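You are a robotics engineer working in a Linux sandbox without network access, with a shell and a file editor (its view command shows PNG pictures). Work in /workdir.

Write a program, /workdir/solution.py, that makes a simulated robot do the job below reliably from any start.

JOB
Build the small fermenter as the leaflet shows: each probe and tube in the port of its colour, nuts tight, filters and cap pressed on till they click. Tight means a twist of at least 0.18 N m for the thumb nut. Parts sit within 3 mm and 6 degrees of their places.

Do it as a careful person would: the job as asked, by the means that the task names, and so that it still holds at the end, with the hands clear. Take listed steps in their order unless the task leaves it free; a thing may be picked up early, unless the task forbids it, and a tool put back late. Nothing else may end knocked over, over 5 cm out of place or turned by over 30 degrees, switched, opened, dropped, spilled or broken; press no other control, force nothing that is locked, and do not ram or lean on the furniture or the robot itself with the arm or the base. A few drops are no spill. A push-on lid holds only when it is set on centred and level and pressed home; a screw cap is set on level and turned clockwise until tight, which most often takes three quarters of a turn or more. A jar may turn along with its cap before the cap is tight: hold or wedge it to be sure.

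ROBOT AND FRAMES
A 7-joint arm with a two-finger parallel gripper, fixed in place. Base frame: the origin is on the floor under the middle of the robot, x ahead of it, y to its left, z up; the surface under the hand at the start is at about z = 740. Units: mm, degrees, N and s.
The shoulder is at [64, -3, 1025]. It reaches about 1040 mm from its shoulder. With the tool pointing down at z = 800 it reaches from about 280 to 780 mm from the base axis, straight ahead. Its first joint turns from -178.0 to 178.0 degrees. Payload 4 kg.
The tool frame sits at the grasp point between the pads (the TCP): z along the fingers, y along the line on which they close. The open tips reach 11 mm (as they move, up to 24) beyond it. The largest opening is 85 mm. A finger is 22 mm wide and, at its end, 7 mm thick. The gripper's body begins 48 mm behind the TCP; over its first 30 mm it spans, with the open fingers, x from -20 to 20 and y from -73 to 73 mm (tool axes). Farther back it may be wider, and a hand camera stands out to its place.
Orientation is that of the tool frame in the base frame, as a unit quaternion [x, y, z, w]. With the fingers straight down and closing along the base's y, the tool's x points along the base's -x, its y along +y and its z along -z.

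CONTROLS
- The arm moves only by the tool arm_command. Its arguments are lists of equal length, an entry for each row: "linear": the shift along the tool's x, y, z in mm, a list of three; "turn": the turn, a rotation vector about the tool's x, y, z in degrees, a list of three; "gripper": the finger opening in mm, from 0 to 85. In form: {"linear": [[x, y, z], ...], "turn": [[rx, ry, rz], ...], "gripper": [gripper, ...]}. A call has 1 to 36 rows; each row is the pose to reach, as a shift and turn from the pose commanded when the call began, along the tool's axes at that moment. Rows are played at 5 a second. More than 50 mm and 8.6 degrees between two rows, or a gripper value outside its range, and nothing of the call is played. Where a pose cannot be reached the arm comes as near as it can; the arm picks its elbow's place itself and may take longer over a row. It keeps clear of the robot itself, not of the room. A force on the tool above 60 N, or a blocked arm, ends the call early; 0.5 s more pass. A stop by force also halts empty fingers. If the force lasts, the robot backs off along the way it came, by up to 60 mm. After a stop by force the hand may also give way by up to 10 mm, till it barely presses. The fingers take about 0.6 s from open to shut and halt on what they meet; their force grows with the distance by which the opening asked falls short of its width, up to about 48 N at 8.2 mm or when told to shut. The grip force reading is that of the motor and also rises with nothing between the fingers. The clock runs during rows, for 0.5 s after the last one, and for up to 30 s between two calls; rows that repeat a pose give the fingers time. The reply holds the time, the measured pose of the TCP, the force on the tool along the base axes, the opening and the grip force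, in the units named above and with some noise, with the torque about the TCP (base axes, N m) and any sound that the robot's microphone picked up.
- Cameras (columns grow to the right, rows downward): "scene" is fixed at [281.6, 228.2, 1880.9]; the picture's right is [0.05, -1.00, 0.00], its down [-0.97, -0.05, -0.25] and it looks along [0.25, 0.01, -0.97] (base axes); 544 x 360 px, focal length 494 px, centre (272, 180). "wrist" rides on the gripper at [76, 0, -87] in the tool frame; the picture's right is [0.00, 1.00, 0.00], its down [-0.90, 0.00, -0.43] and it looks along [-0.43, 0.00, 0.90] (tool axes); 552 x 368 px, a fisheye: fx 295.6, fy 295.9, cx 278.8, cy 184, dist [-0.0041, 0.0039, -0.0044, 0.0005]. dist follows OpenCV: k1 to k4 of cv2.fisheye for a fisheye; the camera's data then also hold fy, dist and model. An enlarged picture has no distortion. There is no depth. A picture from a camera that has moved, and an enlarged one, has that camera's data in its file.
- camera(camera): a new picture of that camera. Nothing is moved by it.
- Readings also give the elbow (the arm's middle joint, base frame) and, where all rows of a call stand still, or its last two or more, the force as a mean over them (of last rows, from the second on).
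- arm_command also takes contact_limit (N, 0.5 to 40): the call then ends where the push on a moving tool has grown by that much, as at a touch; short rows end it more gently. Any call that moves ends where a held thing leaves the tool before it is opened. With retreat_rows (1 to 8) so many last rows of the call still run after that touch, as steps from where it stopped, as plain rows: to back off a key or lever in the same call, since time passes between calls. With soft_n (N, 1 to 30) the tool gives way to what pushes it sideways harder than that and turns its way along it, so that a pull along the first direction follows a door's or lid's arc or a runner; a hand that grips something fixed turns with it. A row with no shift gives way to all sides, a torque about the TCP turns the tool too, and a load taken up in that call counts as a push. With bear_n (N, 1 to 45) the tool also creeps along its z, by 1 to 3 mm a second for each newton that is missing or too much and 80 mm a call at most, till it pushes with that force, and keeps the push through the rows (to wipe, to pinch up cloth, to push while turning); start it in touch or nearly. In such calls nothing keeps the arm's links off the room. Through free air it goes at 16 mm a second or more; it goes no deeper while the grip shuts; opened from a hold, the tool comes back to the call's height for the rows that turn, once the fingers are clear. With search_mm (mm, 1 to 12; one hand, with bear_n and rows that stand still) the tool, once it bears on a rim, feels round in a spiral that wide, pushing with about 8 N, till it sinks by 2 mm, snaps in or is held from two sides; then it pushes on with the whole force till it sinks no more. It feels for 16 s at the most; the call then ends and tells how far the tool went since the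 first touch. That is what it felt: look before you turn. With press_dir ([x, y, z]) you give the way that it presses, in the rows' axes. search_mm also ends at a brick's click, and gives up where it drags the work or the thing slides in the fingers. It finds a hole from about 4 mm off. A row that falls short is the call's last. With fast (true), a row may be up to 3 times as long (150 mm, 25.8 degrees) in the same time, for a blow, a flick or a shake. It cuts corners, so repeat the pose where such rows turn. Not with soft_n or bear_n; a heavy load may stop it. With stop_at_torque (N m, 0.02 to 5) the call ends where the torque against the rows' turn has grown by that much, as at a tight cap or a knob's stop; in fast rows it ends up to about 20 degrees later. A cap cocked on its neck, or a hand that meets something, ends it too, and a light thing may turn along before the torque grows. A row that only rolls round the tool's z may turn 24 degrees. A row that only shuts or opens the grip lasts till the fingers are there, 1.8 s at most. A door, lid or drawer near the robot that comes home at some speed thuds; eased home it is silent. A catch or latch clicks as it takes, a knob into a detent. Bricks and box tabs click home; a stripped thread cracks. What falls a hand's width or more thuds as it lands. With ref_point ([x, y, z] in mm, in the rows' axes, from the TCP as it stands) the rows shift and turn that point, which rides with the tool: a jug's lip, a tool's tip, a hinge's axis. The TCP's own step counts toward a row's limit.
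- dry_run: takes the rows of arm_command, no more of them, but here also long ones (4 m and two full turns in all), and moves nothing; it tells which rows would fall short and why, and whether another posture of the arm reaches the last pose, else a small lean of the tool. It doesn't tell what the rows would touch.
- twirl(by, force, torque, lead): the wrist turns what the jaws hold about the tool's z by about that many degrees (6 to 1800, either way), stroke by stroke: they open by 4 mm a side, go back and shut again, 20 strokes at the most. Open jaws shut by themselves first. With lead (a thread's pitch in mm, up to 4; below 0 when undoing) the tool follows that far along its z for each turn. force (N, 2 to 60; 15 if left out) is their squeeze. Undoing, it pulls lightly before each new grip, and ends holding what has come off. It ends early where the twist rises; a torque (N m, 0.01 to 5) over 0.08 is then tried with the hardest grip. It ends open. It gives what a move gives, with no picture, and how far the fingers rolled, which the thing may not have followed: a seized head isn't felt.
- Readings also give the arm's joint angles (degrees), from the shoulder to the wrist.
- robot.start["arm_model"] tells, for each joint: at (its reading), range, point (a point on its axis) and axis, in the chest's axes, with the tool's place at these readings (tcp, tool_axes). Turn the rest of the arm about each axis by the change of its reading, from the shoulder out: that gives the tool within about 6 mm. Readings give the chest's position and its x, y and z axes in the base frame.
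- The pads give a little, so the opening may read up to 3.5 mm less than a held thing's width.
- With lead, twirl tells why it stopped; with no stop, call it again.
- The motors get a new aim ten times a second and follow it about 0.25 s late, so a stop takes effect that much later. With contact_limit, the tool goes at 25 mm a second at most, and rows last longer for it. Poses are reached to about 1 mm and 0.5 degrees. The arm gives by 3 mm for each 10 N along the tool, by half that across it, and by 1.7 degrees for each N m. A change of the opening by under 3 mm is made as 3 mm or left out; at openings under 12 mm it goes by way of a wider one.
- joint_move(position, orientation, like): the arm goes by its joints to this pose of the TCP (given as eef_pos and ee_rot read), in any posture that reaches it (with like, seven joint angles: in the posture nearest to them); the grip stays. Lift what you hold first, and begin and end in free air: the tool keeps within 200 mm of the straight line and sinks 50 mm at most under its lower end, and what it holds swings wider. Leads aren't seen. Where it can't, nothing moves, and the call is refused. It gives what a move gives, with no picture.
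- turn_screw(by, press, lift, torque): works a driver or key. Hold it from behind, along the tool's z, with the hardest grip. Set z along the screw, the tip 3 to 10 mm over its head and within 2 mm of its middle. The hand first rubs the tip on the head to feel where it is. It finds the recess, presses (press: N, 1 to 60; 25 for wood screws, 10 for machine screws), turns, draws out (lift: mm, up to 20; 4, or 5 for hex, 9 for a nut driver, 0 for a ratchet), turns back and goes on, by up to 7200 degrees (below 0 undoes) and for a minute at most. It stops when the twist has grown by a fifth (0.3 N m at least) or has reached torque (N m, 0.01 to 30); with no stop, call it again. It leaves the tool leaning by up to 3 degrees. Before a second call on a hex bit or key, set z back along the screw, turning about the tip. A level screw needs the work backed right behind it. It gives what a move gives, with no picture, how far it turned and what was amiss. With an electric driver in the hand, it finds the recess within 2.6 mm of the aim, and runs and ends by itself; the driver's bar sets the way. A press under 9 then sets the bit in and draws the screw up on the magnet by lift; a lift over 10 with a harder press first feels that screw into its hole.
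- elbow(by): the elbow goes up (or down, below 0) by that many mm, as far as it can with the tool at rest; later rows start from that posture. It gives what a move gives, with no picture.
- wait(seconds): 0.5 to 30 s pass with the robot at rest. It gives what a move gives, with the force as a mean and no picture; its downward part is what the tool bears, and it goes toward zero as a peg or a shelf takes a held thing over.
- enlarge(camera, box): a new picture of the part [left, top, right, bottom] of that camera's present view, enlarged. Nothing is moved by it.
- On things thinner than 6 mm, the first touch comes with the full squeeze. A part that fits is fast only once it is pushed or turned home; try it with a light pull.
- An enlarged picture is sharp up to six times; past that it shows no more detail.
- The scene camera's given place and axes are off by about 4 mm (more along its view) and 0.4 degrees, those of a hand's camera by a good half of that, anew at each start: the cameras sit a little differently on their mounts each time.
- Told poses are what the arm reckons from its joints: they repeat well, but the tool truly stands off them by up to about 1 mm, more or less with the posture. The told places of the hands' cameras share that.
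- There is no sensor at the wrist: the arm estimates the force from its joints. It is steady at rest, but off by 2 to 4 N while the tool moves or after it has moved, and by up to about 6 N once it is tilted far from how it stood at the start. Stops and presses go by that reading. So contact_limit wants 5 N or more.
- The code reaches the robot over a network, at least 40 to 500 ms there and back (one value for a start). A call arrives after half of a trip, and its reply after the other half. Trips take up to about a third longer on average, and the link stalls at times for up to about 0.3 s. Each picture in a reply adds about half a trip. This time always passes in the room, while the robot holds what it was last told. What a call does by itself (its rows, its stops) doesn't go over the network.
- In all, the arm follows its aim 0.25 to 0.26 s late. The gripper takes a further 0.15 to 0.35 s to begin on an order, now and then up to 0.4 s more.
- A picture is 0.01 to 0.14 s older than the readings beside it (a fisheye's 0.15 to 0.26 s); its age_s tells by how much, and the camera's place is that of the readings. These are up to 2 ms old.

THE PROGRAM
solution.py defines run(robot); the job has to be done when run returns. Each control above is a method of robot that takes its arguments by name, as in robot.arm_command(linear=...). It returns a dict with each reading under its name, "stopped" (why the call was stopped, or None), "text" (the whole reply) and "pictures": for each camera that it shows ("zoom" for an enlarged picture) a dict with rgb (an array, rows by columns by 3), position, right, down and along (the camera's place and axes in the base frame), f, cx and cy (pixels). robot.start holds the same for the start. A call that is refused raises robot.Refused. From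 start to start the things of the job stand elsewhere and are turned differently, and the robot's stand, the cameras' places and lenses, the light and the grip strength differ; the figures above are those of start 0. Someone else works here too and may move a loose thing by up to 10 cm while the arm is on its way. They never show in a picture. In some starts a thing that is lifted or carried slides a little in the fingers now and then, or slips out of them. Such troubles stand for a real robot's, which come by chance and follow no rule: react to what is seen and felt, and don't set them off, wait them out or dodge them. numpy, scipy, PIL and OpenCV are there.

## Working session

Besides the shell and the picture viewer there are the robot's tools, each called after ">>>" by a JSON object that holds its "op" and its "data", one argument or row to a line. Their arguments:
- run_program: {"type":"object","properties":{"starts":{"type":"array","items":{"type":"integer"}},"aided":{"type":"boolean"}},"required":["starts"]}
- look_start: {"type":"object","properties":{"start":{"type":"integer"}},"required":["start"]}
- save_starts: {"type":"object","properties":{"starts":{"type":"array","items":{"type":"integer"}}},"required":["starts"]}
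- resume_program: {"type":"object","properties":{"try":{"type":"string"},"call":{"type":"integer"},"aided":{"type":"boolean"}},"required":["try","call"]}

Start 0 reads:
clock: 0.0
eef_pos: [309.9, 339.3, 1078.2]
ee_rot: [-0.001, 1.0, 0.0, 0.0]
force: [0.2, 0.0, 0.0]
moment: [0.0, 0.04, -0.02]
opening: 85.2
grip_force: 0.0
joint angles: [50.8, 15.3, -3.5, 82.6, 0.9, 82.1, 125.7]
elbow: [133.8, 82.0, 1431.0]
chest position: [-0.1, -0.0, 1024.7]
chest axes: [[1.0, 0.0004, 0.0], [-0.0004, 1.0, 0.0], [0.0, 0.0, 1.0]]
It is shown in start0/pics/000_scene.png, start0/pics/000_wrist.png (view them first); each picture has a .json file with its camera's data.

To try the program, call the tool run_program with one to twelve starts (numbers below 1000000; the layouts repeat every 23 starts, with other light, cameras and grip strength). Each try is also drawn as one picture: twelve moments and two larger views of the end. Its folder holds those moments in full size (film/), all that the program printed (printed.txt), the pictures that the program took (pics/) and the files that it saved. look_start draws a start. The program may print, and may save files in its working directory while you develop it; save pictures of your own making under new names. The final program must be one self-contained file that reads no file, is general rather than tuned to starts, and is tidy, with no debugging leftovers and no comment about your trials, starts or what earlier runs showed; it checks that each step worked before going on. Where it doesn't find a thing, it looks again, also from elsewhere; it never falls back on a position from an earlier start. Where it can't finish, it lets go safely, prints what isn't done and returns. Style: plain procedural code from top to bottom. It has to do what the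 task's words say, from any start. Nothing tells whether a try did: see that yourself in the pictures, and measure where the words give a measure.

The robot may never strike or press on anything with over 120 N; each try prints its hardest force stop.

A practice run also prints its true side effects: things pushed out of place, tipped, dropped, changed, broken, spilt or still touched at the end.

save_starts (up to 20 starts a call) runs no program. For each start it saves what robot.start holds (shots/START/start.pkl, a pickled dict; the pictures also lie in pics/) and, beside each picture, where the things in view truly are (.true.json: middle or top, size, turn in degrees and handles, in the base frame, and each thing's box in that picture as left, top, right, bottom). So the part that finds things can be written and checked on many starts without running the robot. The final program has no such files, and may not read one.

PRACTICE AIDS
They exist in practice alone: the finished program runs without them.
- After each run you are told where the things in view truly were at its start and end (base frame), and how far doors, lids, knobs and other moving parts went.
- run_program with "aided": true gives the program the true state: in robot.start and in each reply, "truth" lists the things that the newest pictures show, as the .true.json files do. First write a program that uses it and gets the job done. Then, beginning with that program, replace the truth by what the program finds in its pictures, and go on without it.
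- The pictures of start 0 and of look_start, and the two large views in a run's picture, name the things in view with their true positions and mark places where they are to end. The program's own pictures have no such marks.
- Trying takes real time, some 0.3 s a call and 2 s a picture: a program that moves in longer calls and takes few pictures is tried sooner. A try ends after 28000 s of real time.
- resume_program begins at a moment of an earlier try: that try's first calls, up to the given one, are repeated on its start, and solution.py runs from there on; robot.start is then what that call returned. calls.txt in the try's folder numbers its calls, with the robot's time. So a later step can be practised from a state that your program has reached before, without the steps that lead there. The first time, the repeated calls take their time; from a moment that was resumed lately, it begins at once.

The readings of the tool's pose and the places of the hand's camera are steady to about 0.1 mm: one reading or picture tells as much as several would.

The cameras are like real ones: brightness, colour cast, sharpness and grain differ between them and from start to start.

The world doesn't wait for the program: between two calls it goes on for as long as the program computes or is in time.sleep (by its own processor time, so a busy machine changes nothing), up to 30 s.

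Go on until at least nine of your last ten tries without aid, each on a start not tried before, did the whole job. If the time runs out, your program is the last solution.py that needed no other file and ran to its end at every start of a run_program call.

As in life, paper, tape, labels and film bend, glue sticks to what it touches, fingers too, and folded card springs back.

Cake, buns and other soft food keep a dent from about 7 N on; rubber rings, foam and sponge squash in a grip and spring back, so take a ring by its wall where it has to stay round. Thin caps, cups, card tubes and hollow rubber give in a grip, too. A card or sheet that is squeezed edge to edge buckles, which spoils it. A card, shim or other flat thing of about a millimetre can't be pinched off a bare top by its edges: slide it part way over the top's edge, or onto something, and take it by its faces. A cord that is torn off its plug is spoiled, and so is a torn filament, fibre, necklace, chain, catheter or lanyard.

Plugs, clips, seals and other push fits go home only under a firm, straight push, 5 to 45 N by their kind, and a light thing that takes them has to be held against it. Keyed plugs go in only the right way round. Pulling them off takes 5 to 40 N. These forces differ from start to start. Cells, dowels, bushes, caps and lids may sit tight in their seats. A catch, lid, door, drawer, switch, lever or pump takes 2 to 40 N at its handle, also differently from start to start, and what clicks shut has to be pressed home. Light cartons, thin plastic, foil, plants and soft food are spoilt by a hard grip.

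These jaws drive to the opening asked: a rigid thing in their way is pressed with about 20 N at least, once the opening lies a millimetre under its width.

```bash
cd /workdir; ls -laR . | head -50; cat start0/pics/*.json; nproc; free -g; python3 -V
```

```text
.:
total 16
drwxr-xr-x  4 agent agent 4096 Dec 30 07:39 .
drwxr-xr-x 22 root  root  4096 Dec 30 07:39 ..
drwxr-xr-x  2 agent agent 4096 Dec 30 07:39 pics
drwxr-xr-x  3 agent agent 4096 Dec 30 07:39 start0

./pics:
total 8
drwxr-xr-x 2 agent agent 4096 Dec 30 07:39 .
drwxr-xr-x 4 agent agent 4096 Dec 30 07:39 ..

./start0:
total 12
drwxr-xr-x 3 agent agent 4096 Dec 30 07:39 .
drwxr-xr-x 4 agent agent 4096 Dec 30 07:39 ..
drwxr-xr-x 2 agent agent 4096 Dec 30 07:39 pics

./start0/pics:
total 612
drwxr-xr-x 2 agent agent   4096 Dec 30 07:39 .
drwxr-xr-x 3 agent agent   4096 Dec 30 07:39 ..
-rw-r--r-- 1 agent agent    196 Jan  1  1970 000_scene.json
-rw-r--r-- 1 agent agent 342015 Jan  1  1970 000_scene.png
-rw-r--r-- 1 agent agent    269 Jan  1  1970 000_wrist.json
-rw-r--r-- 1 agent agent 262611 Jan  1  1970 000_wrist.png
{"position": [281.6, 228.2, 1880.9], "right": [0.0482, -0.9988, 0.0], "down": [-0.9666, -0.0466, -0.2521], "along": [0.2518, 0.0121, -0.9677], "f": 494.5, "cx": 272.0, "cy": 180.0, "age_s": 0.068}{"position": [234.1, 339.2, 1166.1], "right": [-0.0015, 1.0, -0.0008], "down": [0.9027, 0.0018, 0.4304], "along": [0.4304, -0.0, -0.9027], "f": 295.6, "cx": 278.8, "cy": 184.0, "fy": 295.9, "dist": [-0.0041, 0.0039, -0.0044, 0.0005], "model": "fisheye", "age_s": 0.195}2
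               total        used        free      shared  buff/cache   available
Mem:               3           0           3           0           0           3
Swap:              0           0           0
Python 3.13.15
```

View /workdir/start0/pics/000_scene.png

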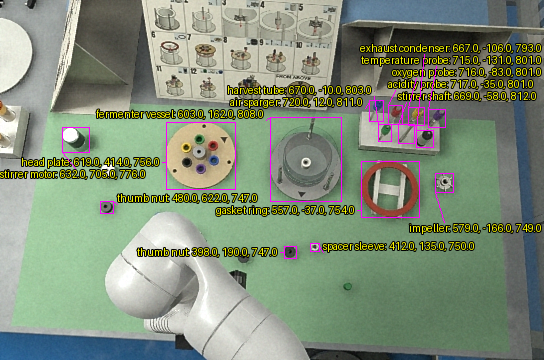

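View /workdir/start0/pics/000_wrist.png

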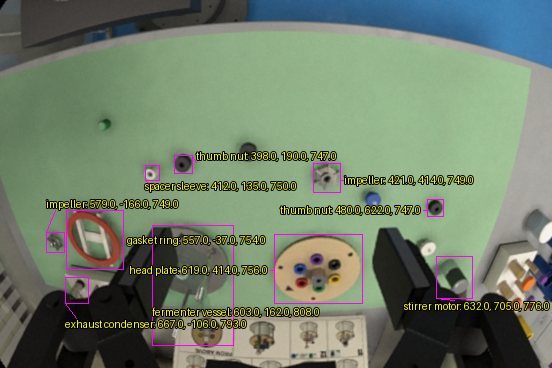

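>>> {"op": "save_starts", "data": {
  "starts": [0,1,2,3,4,5,6,7,8,9,10,11,12,13,14,15,16,17,18,19]
}}

```text
shots/0: start.pkl, pics/000_scene.true.json, pics/000_wrist.true.json
shots/1: start.pkl, pics/000_scene.true.json, pics/000_wrist.true.json
shots/2: start.pkl, pics/000_scene.true.json, pics/000_wrist.true.json
shots/3: start.pkl, pics/000_scene.true.json, pics/000_wrist.true.json
shots/4: start.pkl, pics/000_scene.true.json, pics/000_wrist.true.json
shots/5: start.pkl, pics/000_scene.true.json, pics/000_wrist.true.json
shots/6: start.pkl, pics/000_scene.true.json, pics/000_wrist.true.json
shots/7: start.pkl, pics/000_scene.true.json, pics/000_wrist.true.json
shots/8: start.pkl, pics/000_scene.true.json, pics/000_wrist.true.json
shots/9: start.pkl, pics/000_scene.true.json, pics/000_wrist.true.json
shots/10: start.pkl, pics/000_scene.true.json, pics/000_wrist.true.json
shots/11: start.pkl, pics/000_scene.true.json, pics/000_wrist.true.json
shots/12: start.pkl, pics/000_scene.true.json, pics/000_wrist.true.json
shots/13: start.pkl, pics/000_scene.true.json, pics/000_wrist.true.json
shots/14: start.pkl, pics/000_scene.true.json, pics/000_wrist.true.json
shots/15: start.pkl, pics/000_scene.true.json, pics/000_wrist.true.json
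shots/16: start.pkl, pics/000_scene.true.json, pics/000_wrist.true.json
shots/17: start.pkl, pics/000_scene.true.json, pics/000_wrist.true.json
shots/18: start.pkl, pics/000_scene.true.json, pics/000_wrist.true.json
shots/19: start.pkl, pics/000_scene.true.json, pics/000_wrist.true.json
```

>>> {"op": "look_start", "data": {
  "start": 1
}}

```text
clock: 0.0
eef_pos: [423.7, -178.5, 1105.5]
ee_rot: [0.0, 1.0, 0.0, 0.0]
force: [0.0, 0.0, 0.0]
moment: [-0.01, 0.0, -0.02]
opening: 85.3
grip_force: 0.0
joint angles: [-9.5, 12.7, 22.0, 81.8, -4.7, 86.5, -148.7]
elbow: [152.1, -21.1, 1434.9]
chest position: [-0.2, -0.0, 1024.7]
chest axes: [[1.0, 0.0004, 0.0], [-0.0004, 1.0, 0.0], [0.0, 0.0, 1.0]]
pictures: runs/002_start1/pics/000_scene.png, runs/002_start1/pics/000_wrist.png
```

```bash
cd /workdir; ls shots/0 shots/0/pics; python3 -c "
import json
for c in ['scene','wrist']:
    d=json.load(open('shots/0/pics/000_%s.true.json'%c))
    print(c)
    for t in (d if isinstance(d,list) else d.items()): print(t)
import pickle
s=pickle.load(open('shots/0/start.pkl','rb'))
for k,v in s.items():
    if k!='pictures': print(k,v)
print({k:{kk:(vv if kk!='rgb' else vv.shape) for kk,vv in v.items()} for k,v in s['pictures'].items()})
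"
```

```text
shots/0:
pics
start.pkl

shots/0/pics:
000_scene.json
000_scene.png
000_scene.true.json
000_wrist.json
000_wrist.png
000_wrist.true.json
scene
('time_s', 0.0)
('things', [{'name': 'fermenter vessel', 'centre': [603.0, 162.0, 808.0], 'size': [170.0, 170.0, 136.0], 'yaw': -96.0, 'tilt': 0, 'foot_top_z': [740.0, 876.0], 'box': [270, 117, 341, 201]}, {'name': 'stirrer shaft', 'centre': [669.0, -58.0, 812.0], 'size': [8.0, 8.0, 134.0], 'yaw': -92.0, 'tilt': 0, 'foot_top_z': [745.0, 879.0], 'box': [398, 124, 414, 143]}, {'name': 'impeller', 'centre': [421.0, 414.0, 749.0], 'size': [44.0, 39.0, 18.0], 'yaw': 115.0, 'tilt': 0, 'foot_top_z': [740.0, 758.0]}, {'name': 'impeller', 'centre': [579.0, -166.0, 749.0], 'size': [44.0, 39.0, 18.0], 'yaw': -56.0, 'tilt': 0, 'foot_top_z': [740.0, 758.0], 'box': [435, 173, 453, 192]}, {'name': 'spacer sleeve', 'centre': [412.0, 135.0, 750.0], 'size': [18.0, 17.0, 20.0], 'yaw': -161.0, 'tilt': 0, 'foot_top_z': [740.0, 760.0], 'box': [310, 243, 319, 251]}, {'name': 'gasket ring', 'centre': [557.0, -37.0, 754.0], 'size': [134.0, 134.0, 5.0], 'yaw': -96.0, 'tilt': 0, 'foot_top_z': [752.0, 757.0], 'box': [361, 161, 419, 217]}, {'name': 'head plate', 'centre': [619.0, 414.0, 756.0], 'size': [165.0, 165.0, 32.0], 'yaw': 38.0, 'tilt': 0, 'foot_top_z': [740.0, 772.0], 'box': [166, 122, 235, 189]}, {'name': 'air sparger', 'centre': [720.0, 12.0, 811.0], 'size': [18.0, 18.0, 131.0], 'yaw': -92.0, 'tilt': 1, 'foot_top_z': [745.0, 876.0], 'box': [369, 100, 383, 121]}, {'name': 'harvest tube', 'centre': [670.0, -10.0, 803.0], 'size': [18.0, 18.0, 116.0], 'yaw': -92.0, 'tilt': 0, 'foot_top_z': [745.0, 861.0], 'box': [378, 124, 391, 141]}, {'name': 'acidity probe', 'centre': [717.0, -35.0, 801.0], 'size': [18.0, 18.0, 112.0], 'yaw': -92.0, 'tilt':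 0, 'foot_top_z': [745.0, 857.0], 'box': [388, 105, 402, 124]}, {'name': 'oxygen probe', 'centre': [716.0, -83.0, 801.0], 'size': [18.0, 18.0, 112.0], 'yaw': -92.0, 'tilt': 0, 'foot_top_z': [745.0, 857.0], 'box': [408, 107, 424, 125]}, {'name': 'temperature probe', 'centre': [715.0, -131.0, 801.0], 'size': [18.0, 18.0, 112.0], 'yaw': -92.0, 'tilt': 0, 'foot_top_z': [745.0, 857.0], 'box': [428, 109, 445, 127]}, {'name': 'exhaust condenser', 'centre': [667.0, -106.0, 793.0], 'size': [23.0, 23.0, 95.0], 'yaw': -92.0, 'tilt': 0, 'foot_top_z': [746.0, 841.0], 'box': [416, 130, 433, 147]}, {'name': 'stirrer motor', 'centre': [632.0, 705.0, 776.0], 'size': [38.0, 38.0, 72.0], 'yaw': 111.0, 'tilt': 0, 'foot_top_z': [740.0, 812.0], 'box': [62, 127, 89, 152]}, {'name': 'thumb nut', 'centre': [398.0, 190.0, 747.0], 'size': [26.0, 26.0, 15.0], 'yaw': 23.0, 'tilt': 0, 'foot_top_z': [740.0, 755.0], 'box': [284, 246, 296, 258]}, {'name': 'thumb nut', 'centre': [480.0, 622.0, 747.0], 'size': [26.0, 26.0, 15.0], 'yaw': 14.0, 'tilt': 0, 'foot_top_z': [740.0, 755.0], 'box': [100, 201, 113, 213]}])
wrist
('time_s', 0.0)
('things', [{'name': 'fermenter vessel', 'centre': [603.0, 162.0, 808.0], 'size': [170.0, 170.0, 136.0], 'yaw': -96.0, 'tilt': 0, 'foot_top_z': [740.0, 876.0], 'box': [152, 225, 233, 345]}, {'name': 'stirrer shaft', 'centre': [669.0, -58.0, 812.0], 'size': [8.0, 8.0, 134.0], 'yaw': -92.0, 'tilt': 0, 'foot_top_z': [745.0, 879.0]}, {'name': 'impeller', 'centre': [421.0, 414.0, 749.0], 'size': [44.0, 39.0, 18.0], 'yaw': 115.0, 'tilt': 0, 'foot_top_z': [740.0, 758.0], 'box': [313, 163, 340, 192]}, {'name': 'impeller', 'centre': [579.0, -166.0, 749.0], 'size': [44.0, 39.0, 18.0], 'yaw': -56.0, 'tilt': 0, 'foot_top_z': [740.0, 758.0], 'box': [46, 232, 64, 252]}, {'name': 'spacer sleeve',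 'centre': [412.0, 135.0, 750.0], 'size': [18.0, 17.0, 20.0], 'yaw': -161.0, 'tilt': 0, 'foot_top_z': [740.0, 760.0], 'box': [145, 165, 159, 180]}, {'name': 'gasket ring', 'centre': [557.0, -37.0, 754.0], 'size': [134.0, 134.0, 5.0], 'yaw': -96.0, 'tilt': 0, 'foot_top_z': [752.0, 757.0], 'box': [66, 210, 123, 269]}, {'name': 'head plate', 'centre': [619.0, 414.0, 756.0], 'size': [165.0, 165.0, 32.0], 'yaw': 38.0, 'tilt': 0, 'foot_top_z': [740.0, 772.0], 'box': [274, 234, 362, 303]}, {'name': 'air sparger', 'centre': [720.0, 12.0, 811.0], 'size': [18.0, 18.0, 131.0], 'yaw': -92.0, 'tilt': 1, 'foot_top_z': [745.0, 876.0]}, {'name': 'harvest tube', 'centre': [670.0, -10.0, 803.0], 'size': [18.0, 18.0, 116.0], 'yaw': -92.0, 'tilt': 0, 'foot_top_z': [745.0, 861.0]}, {'name': 'acidity probe', 'centre': [717.0, -35.0, 801.0], 'size': [18.0, 18.0, 112.0], 'yaw': -92.0, 'tilt': 0, 'foot_top_z': [745.0, 857.0]}, {'name': 'oxygen probe', 'centre': [716.0, -83.0, 801.0], 'size': [18.0, 18.0, 112.0], 'yaw': -92.0, 'tilt': 0, 'foot_top_z': [745.0, 857.0]}, {'name': 'temperature probe', 'centre': [715.0, -131.0, 801.0], 'size': [18.0, 18.0, 112.0], 'yaw': -92.0, 'tilt': 0, 'foot_top_z': [745.0, 857.0]}, {'name': 'exhaust condenser', 'centre': [667.0, -106.0, 793.0], 'size': [23.0, 23.0, 95.0], 'yaw': -92.0, 'tilt': 0, 'foot_top_z': [746.0, 841.0], 'box': [65, 277, 88, 303]}, {'name': 'stirrer motor', 'centre': [632.0, 705.0, 776.0], 'size': [38.0, 38.0, 72.0], 'yaw': 111.0, 'tilt': 0, 'foot_top_z': [740.0, 812.0], 'box': [436, 256, 472, 298]}, {'name': 'thumb nut', 'centre': [398.0, 190.0, 747.0], 'size': [26.0, 26.0, 15.0], 'yaw': 23.0, 'tilt': 0, 'foot_top_z': [740.0, 755.0], 'box': [174, 155, 192, 173]}, {'name': 'thumb nut', 'centre': [480.0, 622.0, 747.0], 'size': [26.0, 26.0, 15.0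], 'yaw': 14.0, 'tilt': 0, 'foot_top_z': [740.0, 755.0], 'box': [427, 199, 443, 216]}])
stopped None
text clock: 0.0
eef_pos: [309.9, 339.3, 1078.2]
ee_rot: [-0.001, 1.0, 0.0, 0.0]
force: [0.2, 0.0, 0.0]
moment: [0.0, 0.04, -0.02]
opening: 85.2
grip_force: 0.0
joint angles: [50.8, 15.3, -3.5, 82.6, 0.9, 82.1, 125.7]
elbow: [133.8, 82.0, 1431.0]
chest position: [-0.1, -0.0, 1024.7]
chest axes: [[1.0, 0.0004, 0.0], [-0.0004, 1.0, 0.0], [0.0, 0.0, 1.0]]
clock 0.0
eef_pos [309.9, 339.3, 1078.2]
ee_rot [-0.001, 1.0, 0.0, 0.0]
force [0.2, 0.0, 0.0]
moment [0.0, 0.04, -0.02]
opening 85.2
grip_force 0.0
joint angles [50.8, 15.3, -3.5, 82.6, 0.9, 82.1, 125.7]
elbow [133.8, 82.0, 1431.0]
chest position [-0.1, -0.0, 1024.7]
chest axes [[1.0, 0.0004, 0.0], [-0.0004, 1.0, 0.0], [0.0, 0.0, 1.0]]
arm_model {'at': [50.8, 15.28, -3.53, 82.65, 0.93, 82.08, 125.71], 'range': [[-175.0, 175.0], [-126.0, 126.0], [-175.0, 175.0], [2.0, 145.0], [-175.0, 175.0], [-117.0, 117.0], [-175.0, 175.0]], 'point': [[60.0, 0.0, -128.4], [64.2, -3.4, 0.0], [104.2, 35.5, 202.9], [134.0, 82.2, 406.0], [249.2, 253.7, 377.4], [310.3, 339.0, 362.9], [310.1, 339.2, 195.4]], 'axis': [[0.0, 0.0, 1.0], [-0.7749, 0.6321, 0.0], [-0.1666, -0.2042, -0.9646], [-0.811, 0.5848, 0.0162], [-0.5775, -0.8047, 0.1375], [-0.8124, 0.5831, 0.0002], [0.0, -0.0003, 1.0]], 'slides': [False, False, False, False, False, False, False], 'tcp': [310.1, 339.2, 53.4], 'tool_axes': [[-1.0, -0.0007, 0.0], [-0.0007, 1.0, 0.0003], [0.0, 0.0003, -1.0]]}
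{'scene': {'position': array([ 281.6,  228.2, 1880.9]), 'right': array([ 0.0482, -0.9988,  0.    ]), 'down': array([-0.9666, -0.0466, -0.2521]), 'along': array([ 0.2518,  0.0121, -0.9677]), 'f': 494.5, 'cx': 272.0, 'cy': 180.0, 'age_s': 0.068, 'rgb': (360, 544, 3)}, 'wrist': {'position': array([ 234.1,  339.2, 1166.1]), 'right': array([-1.5e-03,  1.0e+00, -8.0e-04]), 'down': array([0.9027, 0.0018, 0.4304]), 'along': array([ 0.4304, -0.    , -0.9027]), 'f': 295.6, 'cx': 278.8, 'cy': 184.0, 'fy': 295.9, 'dist': array([-0.0041,  0.0039, -0.0044,  0.0005]), 'model': 'fisheye', 'age_s': 0.195, 'rgb': (368, 552, 3)}}
```

View /workdir/runs/002_start1/pics/000_scene.png

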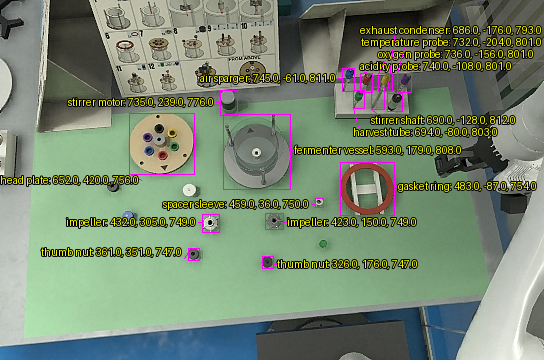

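View /workdir/runs/002_start1/pics/000_wrist.png

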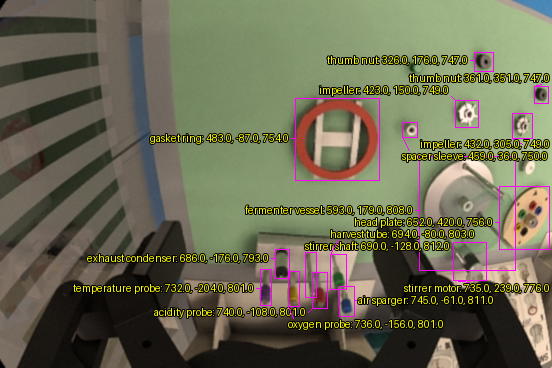

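```bash
cd /workdir; cat > solution.py <<'E'
import numpy as np
from PIL import Image
def run(robot):
    for i,b in enumerate([[140,0,340,110],[140,0,240,60],[240,0,340,60],[140,50,240,110],[240,50,340,110],[160,115,260,195],[260,110,360,205],[350,90,460,160],[350,150,460,225],[50,110,160,220],[220,230,360,300]]):
        r=robot.enlarge(camera='scene',box=b)
        print(r['text'], {k:(v if k!='rgb' else v.shape) for k,v in r['pictures']['zoom'].items()})
        Image.fromarray(r['pictures']['zoom']['rgb']).save('z%d.png'%i)
    print(robot.start.get('truth'))
    print(r.get('truth'))
E
```

```text
(no output)
```

>>> {"op": "run_program", "data": {
  "starts": [0],
  "aided": true
}}

```text
start 0: the program ran to its end; ended at 3 s after 11 calls; force stops 0; side effects: none; picture: runs/003_start0/film.png
truly, at the start (base frame, mm): fermenter vessel middle [603.0, 162.0, 808.0], turned -96.0 degrees; stirrer shaft middle [669.0, -58.0, 812.0], turned -92.0 degrees; impeller middle [421.0, 414.0, 749.0], turned 115.0 degrees; impeller middle [579.0, -166.0, 749.0], turned -56.0 degrees; spacer sleeve middle [412.0, 135.0, 750.0], turned -161.0 degrees; gasket ring middle [557.0, -37.0, 754.0], turned -96.0 degrees; head plate middle [619.0, 414.0, 756.0], turned 38.0 degrees; air sparger middle [720.0, 12.0, 811.0], turned -92.0 degrees; harvest tube middle [670.0, -10.0, 803.0], turned -92.0 degrees; acidity probe middle [717.0, -35.0, 801.0], turned -92.0 degrees; oxygen probe middle [716.0, -83.0, 801.0], turned -92.0 degrees; temperature probe middle [715.0, -131.0, 801.0], turned -92.0 degrees; exhaust condenser middle [667.0, -106.0, 793.0], turned -92.0 degrees; stirrer motor middle [632.0, 705.0, 776.0], turned 111.0 degrees;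 thumb nut middle [398.0, 190.0, 747.0], turned 23.0 degrees; thumb nut middle [480.0, 622.0, 747.0], turned 14.0 degrees
truly, at the end (base frame, mm): fermenter vessel middle [603.0, 162.0, 808.0], turned -96.0 degrees; stirrer shaft middle [669.0, -58.0, 812.0], turned -92.0 degrees; impeller middle [421.0, 414.0, 749.0], turned 115.0 degrees; impeller middle [579.0, -166.0, 749.0], turned -56.0 degrees; spacer sleeve middle [412.0, 135.0, 750.0], turned -161.0 degrees; gasket ring middle [557.0, -37.0, 754.0], turned -96.0 degrees; head plate middle [619.0, 414.0, 756.0], turned 38.0 degrees; air sparger middle [720.0, 12.0, 811.0], turned -92.0 degrees; harvest tube middle [670.0, -10.0, 803.0], turned -92.0 degrees; acidity probe middle [717.0, -35.0, 801.0], turned -92.0 degrees; oxygen probe middle [716.0, -83.0, 801.0], turned -92.0 degrees; temperature probe middle [715.0, -131.0, 801.0], turned -92.0 degrees; exhaust condenser middle [667.0, -106.0, 793.0], turned -92.0 degrees; stirrer motor middle [632.0, 705.0, 776.0], turned 111.0 degrees; thumb nut middle [398.0, 190.0, 747.0], turned 23.0 degrees; thumb nut middle [480.0, 622.0, 747.0], turned 14.0 degrees
e': [26.0, 26.0, 15.0], 'yaw': 23.0, 'tilt': 0, 'foot_top_z': [740.0, 755.0]}, {'name': 'thumb nut', 'centre': [480.0, 622.0, 747.0], 'size': [26.0, 26.0, 15.0], 'yaw': 14.0, 'tilt': 0, 'foot_top_z': [740.0, 755.0]}]
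[{'name': 'fermenter vessel', 'centre': [603.0, 162.0, 808.0], 'size': [170.0, 170.0, 136.0], 'yaw': -96.0, 'tilt': 0, 'foot_top_z': [740.0, 876.0]}, {'name': 'stirrer shaft', 'centre': [669.0, -58.0, 812.0], 'size': [8.0, 8.0, 134.0], 'yaw': -92.0, 'tilt': 0, 'foot_top_z': [745.0, 879.0]}, {'name': 'impeller', 'centre': [421.0, 414.0, 749.0], 'size': [44.0, 39.0, 18.0], 'yaw': 115.0, 'tilt': 0, 'foot_top_z': [740.0, 758.0]}, {'name': 'impeller', 'centre': [579.0, -166.0, 749.0], 'size': [44.0, 39.0, 18.0], 'yaw': -56.0, 'tilt': 0, 'foot_top_z': [740.0, 758.0]}, {'name': 'spacer sleeve', 'centre': [412.0, 135.0, 750.0], 'size': [18.0, 17.0, 20.0], 'yaw': -161.0, 'tilt': 0, 'foot_top_z': [740.0, 760.0]}, {'name': 'gasket ring', 'centre': [557.0, -37.0, 754.0], 'size': [134.0, 134.0, 5.0], 'yaw': -96.0, 'tilt': 0, 'foot_top_z': [752.0, 757.0]}, {'name': 'head plate', 'centre': [619.0, 414.0, 756.0], 'size': [165.0, 165.0, 32.0], 'yaw': 38.0, 'tilt': 0, 'foot_top_z': [740.0, 772.0]}, {'name': 'air sparger', 'centre': [720.0, 12.0, 811.0], 'size': [18.0, 18.0, 131.0], 'yaw': -92.0, 'tilt': 1, 'foot_top_z': [745.0, 876.0]}, {'name': 'harvest tube', 'centre': [670.0, -10.0, 803.0], 'size': [18.0, 18.0, 116.0], 'yaw': -92.0, 'tilt': 0, 'foot_top_z': [745.0, 861.0]}, {'name': 'acidity probe', 'centre': [717.0, -35.0, 801.0], 'size': [18.0, 18.0, 112.0], 'yaw': -92.0, 'tilt': 0, 'foot_top_z': [745.0, 857.0]}, {'name': 'oxygen probe', 'centre': [716.0, -83.0, 801.0], 'size': [18.0, 18.0, 112.0], 'yaw': -92.0, 'tilt': 0, 'foot_top_z': [745.0, 857.0]}, {'name': 'temperature probe', 'centre': [715.0, -131.0, 801.0], 'size': [18.0, 18.0, 112.0], 'yaw': -92.0, 'tilt': 0, 'foot_top_z': [745.0, 857.0]}, {'name': 'exhaust condenser', 'centre': [667.0, -106.0, 793.0], 'size': [23.0, 23.0,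 95.0], 'yaw': -92.0, 'tilt': 0, 'foot_top_z': [746.0, 841.0]}, {'name': 'stirrer motor', 'centre': [632.0, 705.0, 776.0], 'size': [38.0, 38.0, 72.0], 'yaw': 111.0, 'tilt': 0, 'foot_top_z': [740.0, 812.0]}, {'name': 'thumb nut', 'centre': [398.0, 190.0, 747.0], 'size': [26.0, 26.0, 15.0], 'yaw': 23.0, 'tilt': 0, 'foot_top_z': [740.0, 755.0]}, {'name': 'thumb nut', 'centre': [480.0, 622.0, 747.0], 'size': [26.0, 26.0, 15.0], 'yaw': 14.0, 'tilt': 0, 'foot_top_z': [740.0, 755.0]}]
```

```bash
cd /workdir; ls -R runs/003_start0; head -c 1500 runs/003_start0/printed.txt; cat runs/003_start0/calls.txt
```

```text
runs/003_start0:
calls.txt
film
film.png
pics
printed.txt
solution.py
z0.png
z1.png
z10.png
z2.png
z3.png
z4.png
z5.png
z6.png
z7.png
z8.png
z9.png

runs/003_start0/film:
00_0s.png
01_0s.png
02_0s.png
03_0s.png
04_0s.png
05_0s.png
06_3s.png
07_3s.png
08_3s.png
09_3s.png
10_3s.png
11_3s.png

runs/003_start0/pics:
000_scene.json
000_scene.png
000_wrist.json
000_wrist.png
001_zoom.json
001_zoom.png
002_zoom.json
002_zoom.png
003_zoom.json
003_zoom.png
004_zoom.json
004_zoom.png
005_zoom.json
005_zoom.png
006_zoom.json
006_zoom.png
007_zoom.json
007_zoom.png
008_zoom.json
008_zoom.png
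009_zoom.json
009_zoom.png
010_zoom.json
010_zoom.png
011_zoom.json
011_zoom.png
2.72 times; it has an f, cx and cy of its own {'position': array([ 281.6,  228.2, 1880.9]), 'right': array([ 0.0482, -0.9988,  0.    ]), 'down': array([-0.9666, -0.0466, -0.2521]), 'along': array([ 0.2518,  0.0121, -0.9677]), 'f': 1345.2, 'cx': 359.0, 'cy': 489.6, 'age_s': 0.081, 'rgb': (360, 544, 3)}
5.44 times; it has an f, cx and cy of its own {'position': array([ 281.6,  228.2, 1880.9]), 'right': array([ 0.0482, -0.9988,  0.    ]), 'down': array([-0.9666, -0.0466, -0.2521]), 'along': array([ 0.2518,  0.0121, -0.9677]), 'f': 2690.3, 'cx': 718.1, 'cy': 979.2, 'age_s': 0.116, 'rgb': (360, 544, 3)}
5.44 times; it has an f, cx and cy of its own {'position': array([ 281.6,  228.2, 1880.9]), 'right': array([ 0.0482, -0.9988,  0.    ]), 'down': array([-0.9666, -0.0466, -0.2521]), 'along': array([ 0.2518,  0.0121, -0.9677]), 'f': 2690.3, 'cx': 174.1, 'cy': 979.2, 'age_s': 0.064, 'rgb': (360, 544, 3)}
5.44 times; it has an f, cx and cy of its own {'position': array([ 281.6,  228.2, 1880.9]), 'right': array([ 0.0482, -0.9988,  0.    ]), 'down': array([-0.9666, -0.0466, -0.2521]), 'along': array([ 0.2518,  0.0121, -0.9677]), 'f': 2690.3, 'cx': 718.1, 'cy': 724.0, 'age_s': 0.099, 'rgb': (360, 544, 3)}
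5.44 times; it has an f, cx and cy of its own {'position': array([ 281.6,  228.2, 1880.9]), 'right': array([ 0.0482, -0.9988,  0.    ]), 'down': array([-0.9666, -0.0466, -0.2521]), 'along': array([ 0.2518,  0.0121, -0.9677]), 'f': 2690.3, 'cx': 174.1, 'cy': 724.0, 'age_s': 0.067, 'rgb': 1 0.1 s enlarge
2 0.4 s enlarge
3 0.7 s enlarge
4 1.0 s enlarge
5 1.3 s enlarge
6 1.5 s enlarge
7 1.9 s enlarge
8 2.2 s enlarge
9 2.5 s enlarge
10 2.8 s enlarge
11 3.1 s enlarge
```

```bash
cd /workdir; mkdir -p v; cat > mont.py <<'E'
import sys
from PIL import Image, ImageDraw
def mont(files,out,cols=2,scale=1.0,label=True):
    ims=[Image.open(f).convert('RGB') for f in files]
    ims=[i.resize((int(i.width*scale),int(i.height*scale)),Image.LANCZOS) for i in ims]
    w=max(i.width for i in ims);h=max(i.height for i in ims)
    rows=(len(ims)+cols-1)//cols
    M=Image.new('RGB',(w*cols,h*rows))
    for k,i in enumerate(ims):
        M.paste(i,((k%cols)*w,(k//cols)*h))
        if label: ImageDraw.Draw(M).text(((k%cols)*w+3,(k//cols)*h+3),'/'.join(files[k].split('/')[-3:])[-34:],fill=(255,255,0))
    M.save(out)
if __name__=='__main__':
    mont(sys.argv[4:],sys.argv[1],int(sys.argv[2]),float(sys.argv[3]))
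E
R=runs/003_start0; python3 mont.py v/a.png 2 1.6 $R/z1.png $R/z2.png $R/z3.png $R/z4.png;  python3 mont.py v/b.png 3 1.1 $R/z5.png $R/z6.png $R/z7.png $R/z8.png $R/z9.png $R/z10.png
```

```text
(no output)
```

View /workdir/v/a.png

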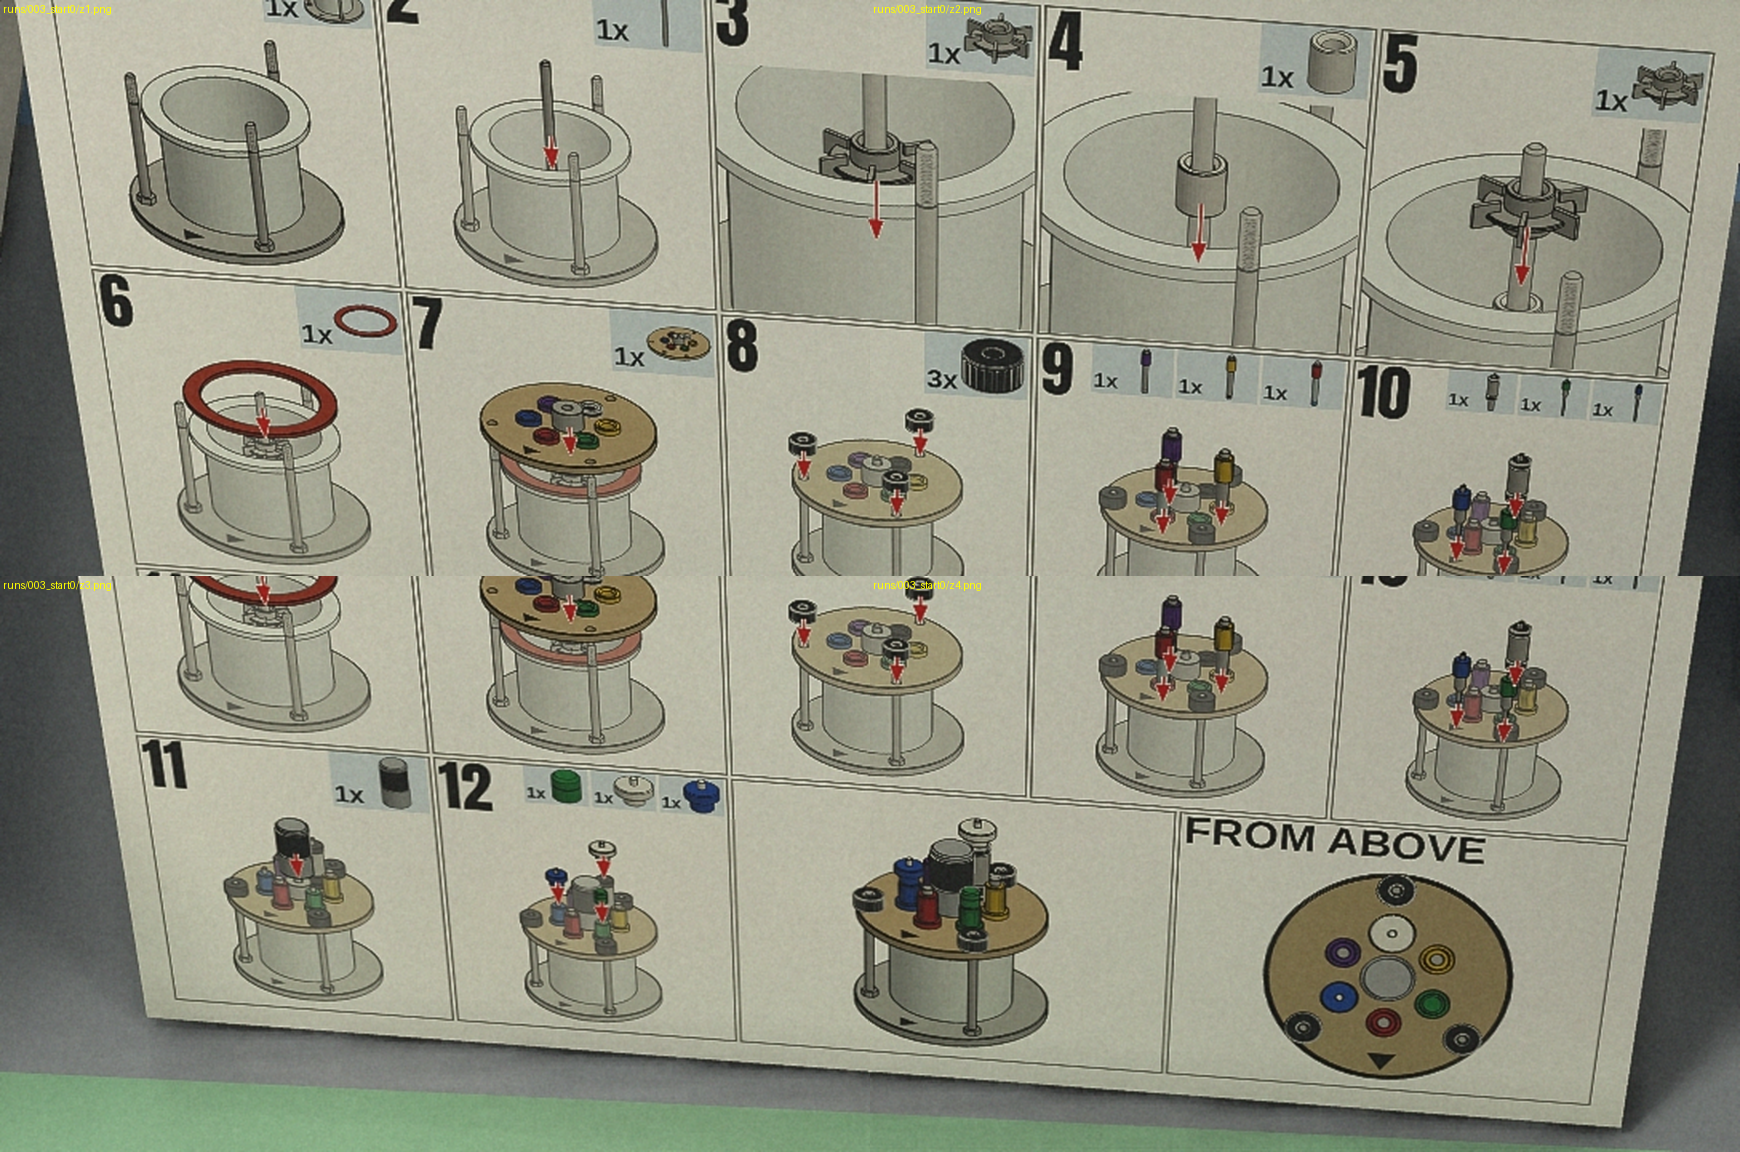

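View /workdir/v/b.png

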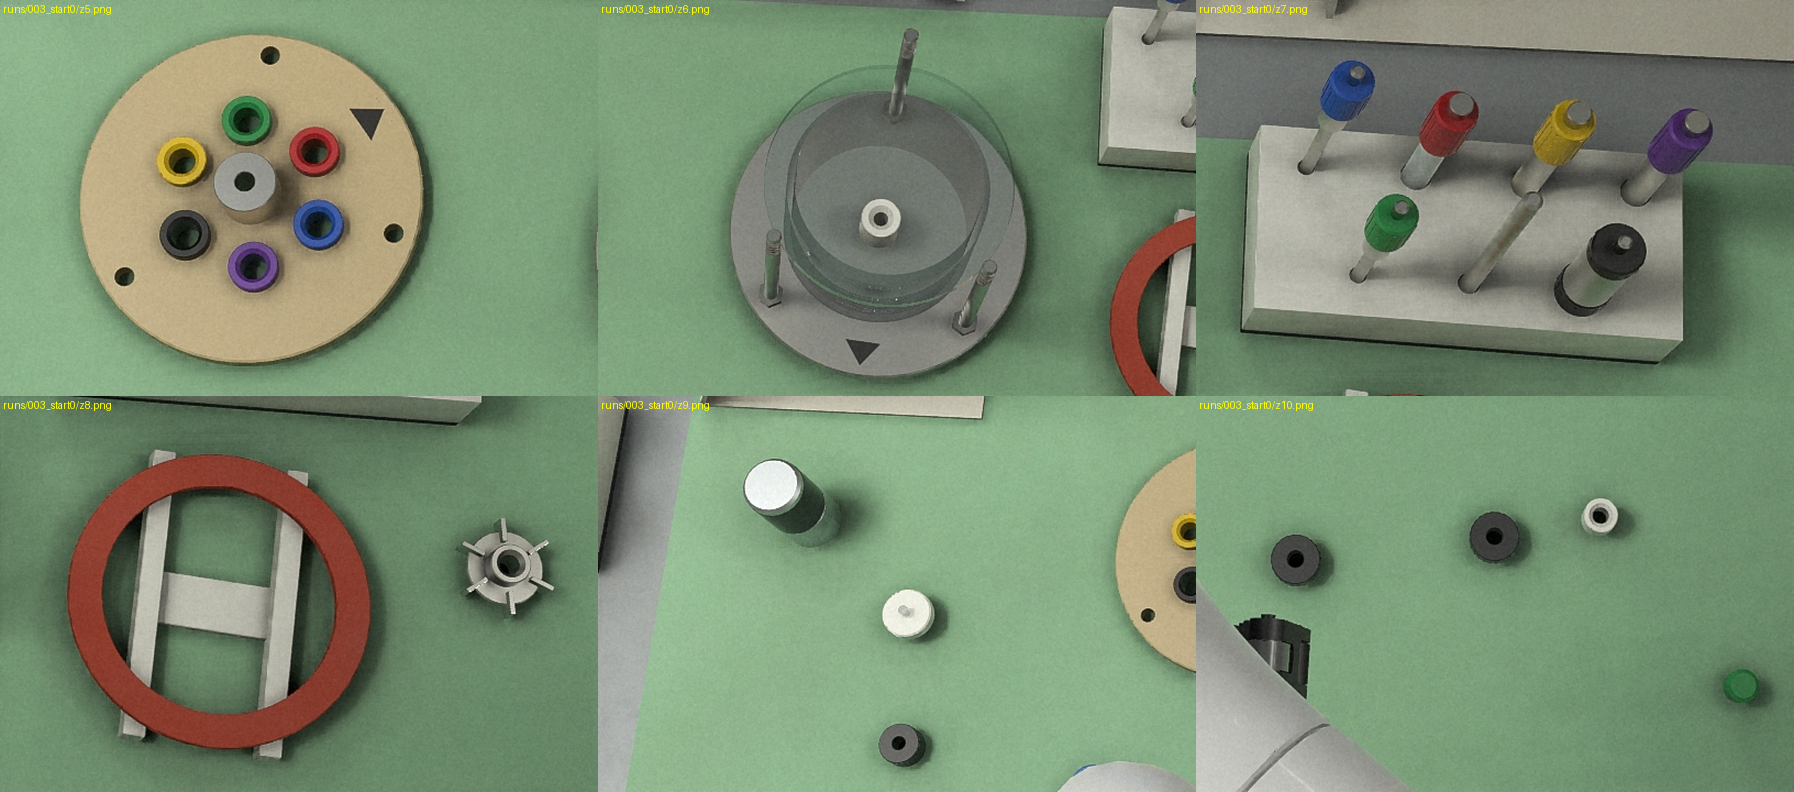

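>>> {"op": "save_starts", "data": {
  "starts": [23,24,25,26,27,28,29,30,31,32,33,34,35,36,37,38,39,40,41,42]
}}

```text
shots/23: start.pkl, pics/000_scene.true.json, pics/000_wrist.true.json
shots/24: start.pkl, pics/000_scene.true.json, pics/000_wrist.true.json
shots/25: start.pkl, pics/000_scene.true.json, pics/000_wrist.true.json
shots/26: start.pkl, pics/000_scene.true.json, pics/000_wrist.true.json
shots/27: start.pkl, pics/000_scene.true.json, pics/000_wrist.true.json
shots/28: start.pkl, pics/000_scene.true.json, pics/000_wrist.true.json
shots/29: start.pkl, pics/000_scene.true.json, pics/000_wrist.true.json
shots/30: start.pkl, pics/000_scene.true.json, pics/000_wrist.true.json
shots/31: start.pkl, pics/000_scene.true.json, pics/000_wrist.true.json
shots/32: start.pkl, pics/000_scene.true.json, pics/000_wrist.true.json
shots/33: start.pkl, pics/000_scene.true.json, pics/000_wrist.true.json
shots/34: start.pkl, pics/000_scene.true.json, pics/000_wrist.true.json
shots/35: start.pkl, pics/000_scene.true.json, pics/000_wrist.true.json
shots/36: start.pkl, pics/000_scene.true.json, pics/000_wrist.true.json
shots/37: start.pkl, pics/000_scene.true.json, pics/000_wrist.true.json
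shots/38: start.pkl, pics/000_scene.true.json, pics/000_wrist.true.json
shots/39: start.pkl, pics/000_scene.true.json, pics/000_wrist.true.json
shots/40: start.pkl, pics/000_scene.true.json, pics/000_wrist.true.json
shots/41: start.pkl, pics/000_scene.true.json, pics/000_wrist.true.json
shots/42: start.pkl, pics/000_scene.true.json, pics/000_wrist.true.json
```

```bash
cd /workdir; python3 mont.py v/a.png 3 1.15 $(for i in 0 1 2 3 4 5 6 7 8 9 10 11; do echo shots/$i/pics/000_scene.png; done); python3 mont.py v/b.png 3 1.15 $(for i in 12 13 14 15 16 17 18 19 23 24 25 26; do echo shots/$i/pics/000_scene.png; done)
```

```text
(no output)
```

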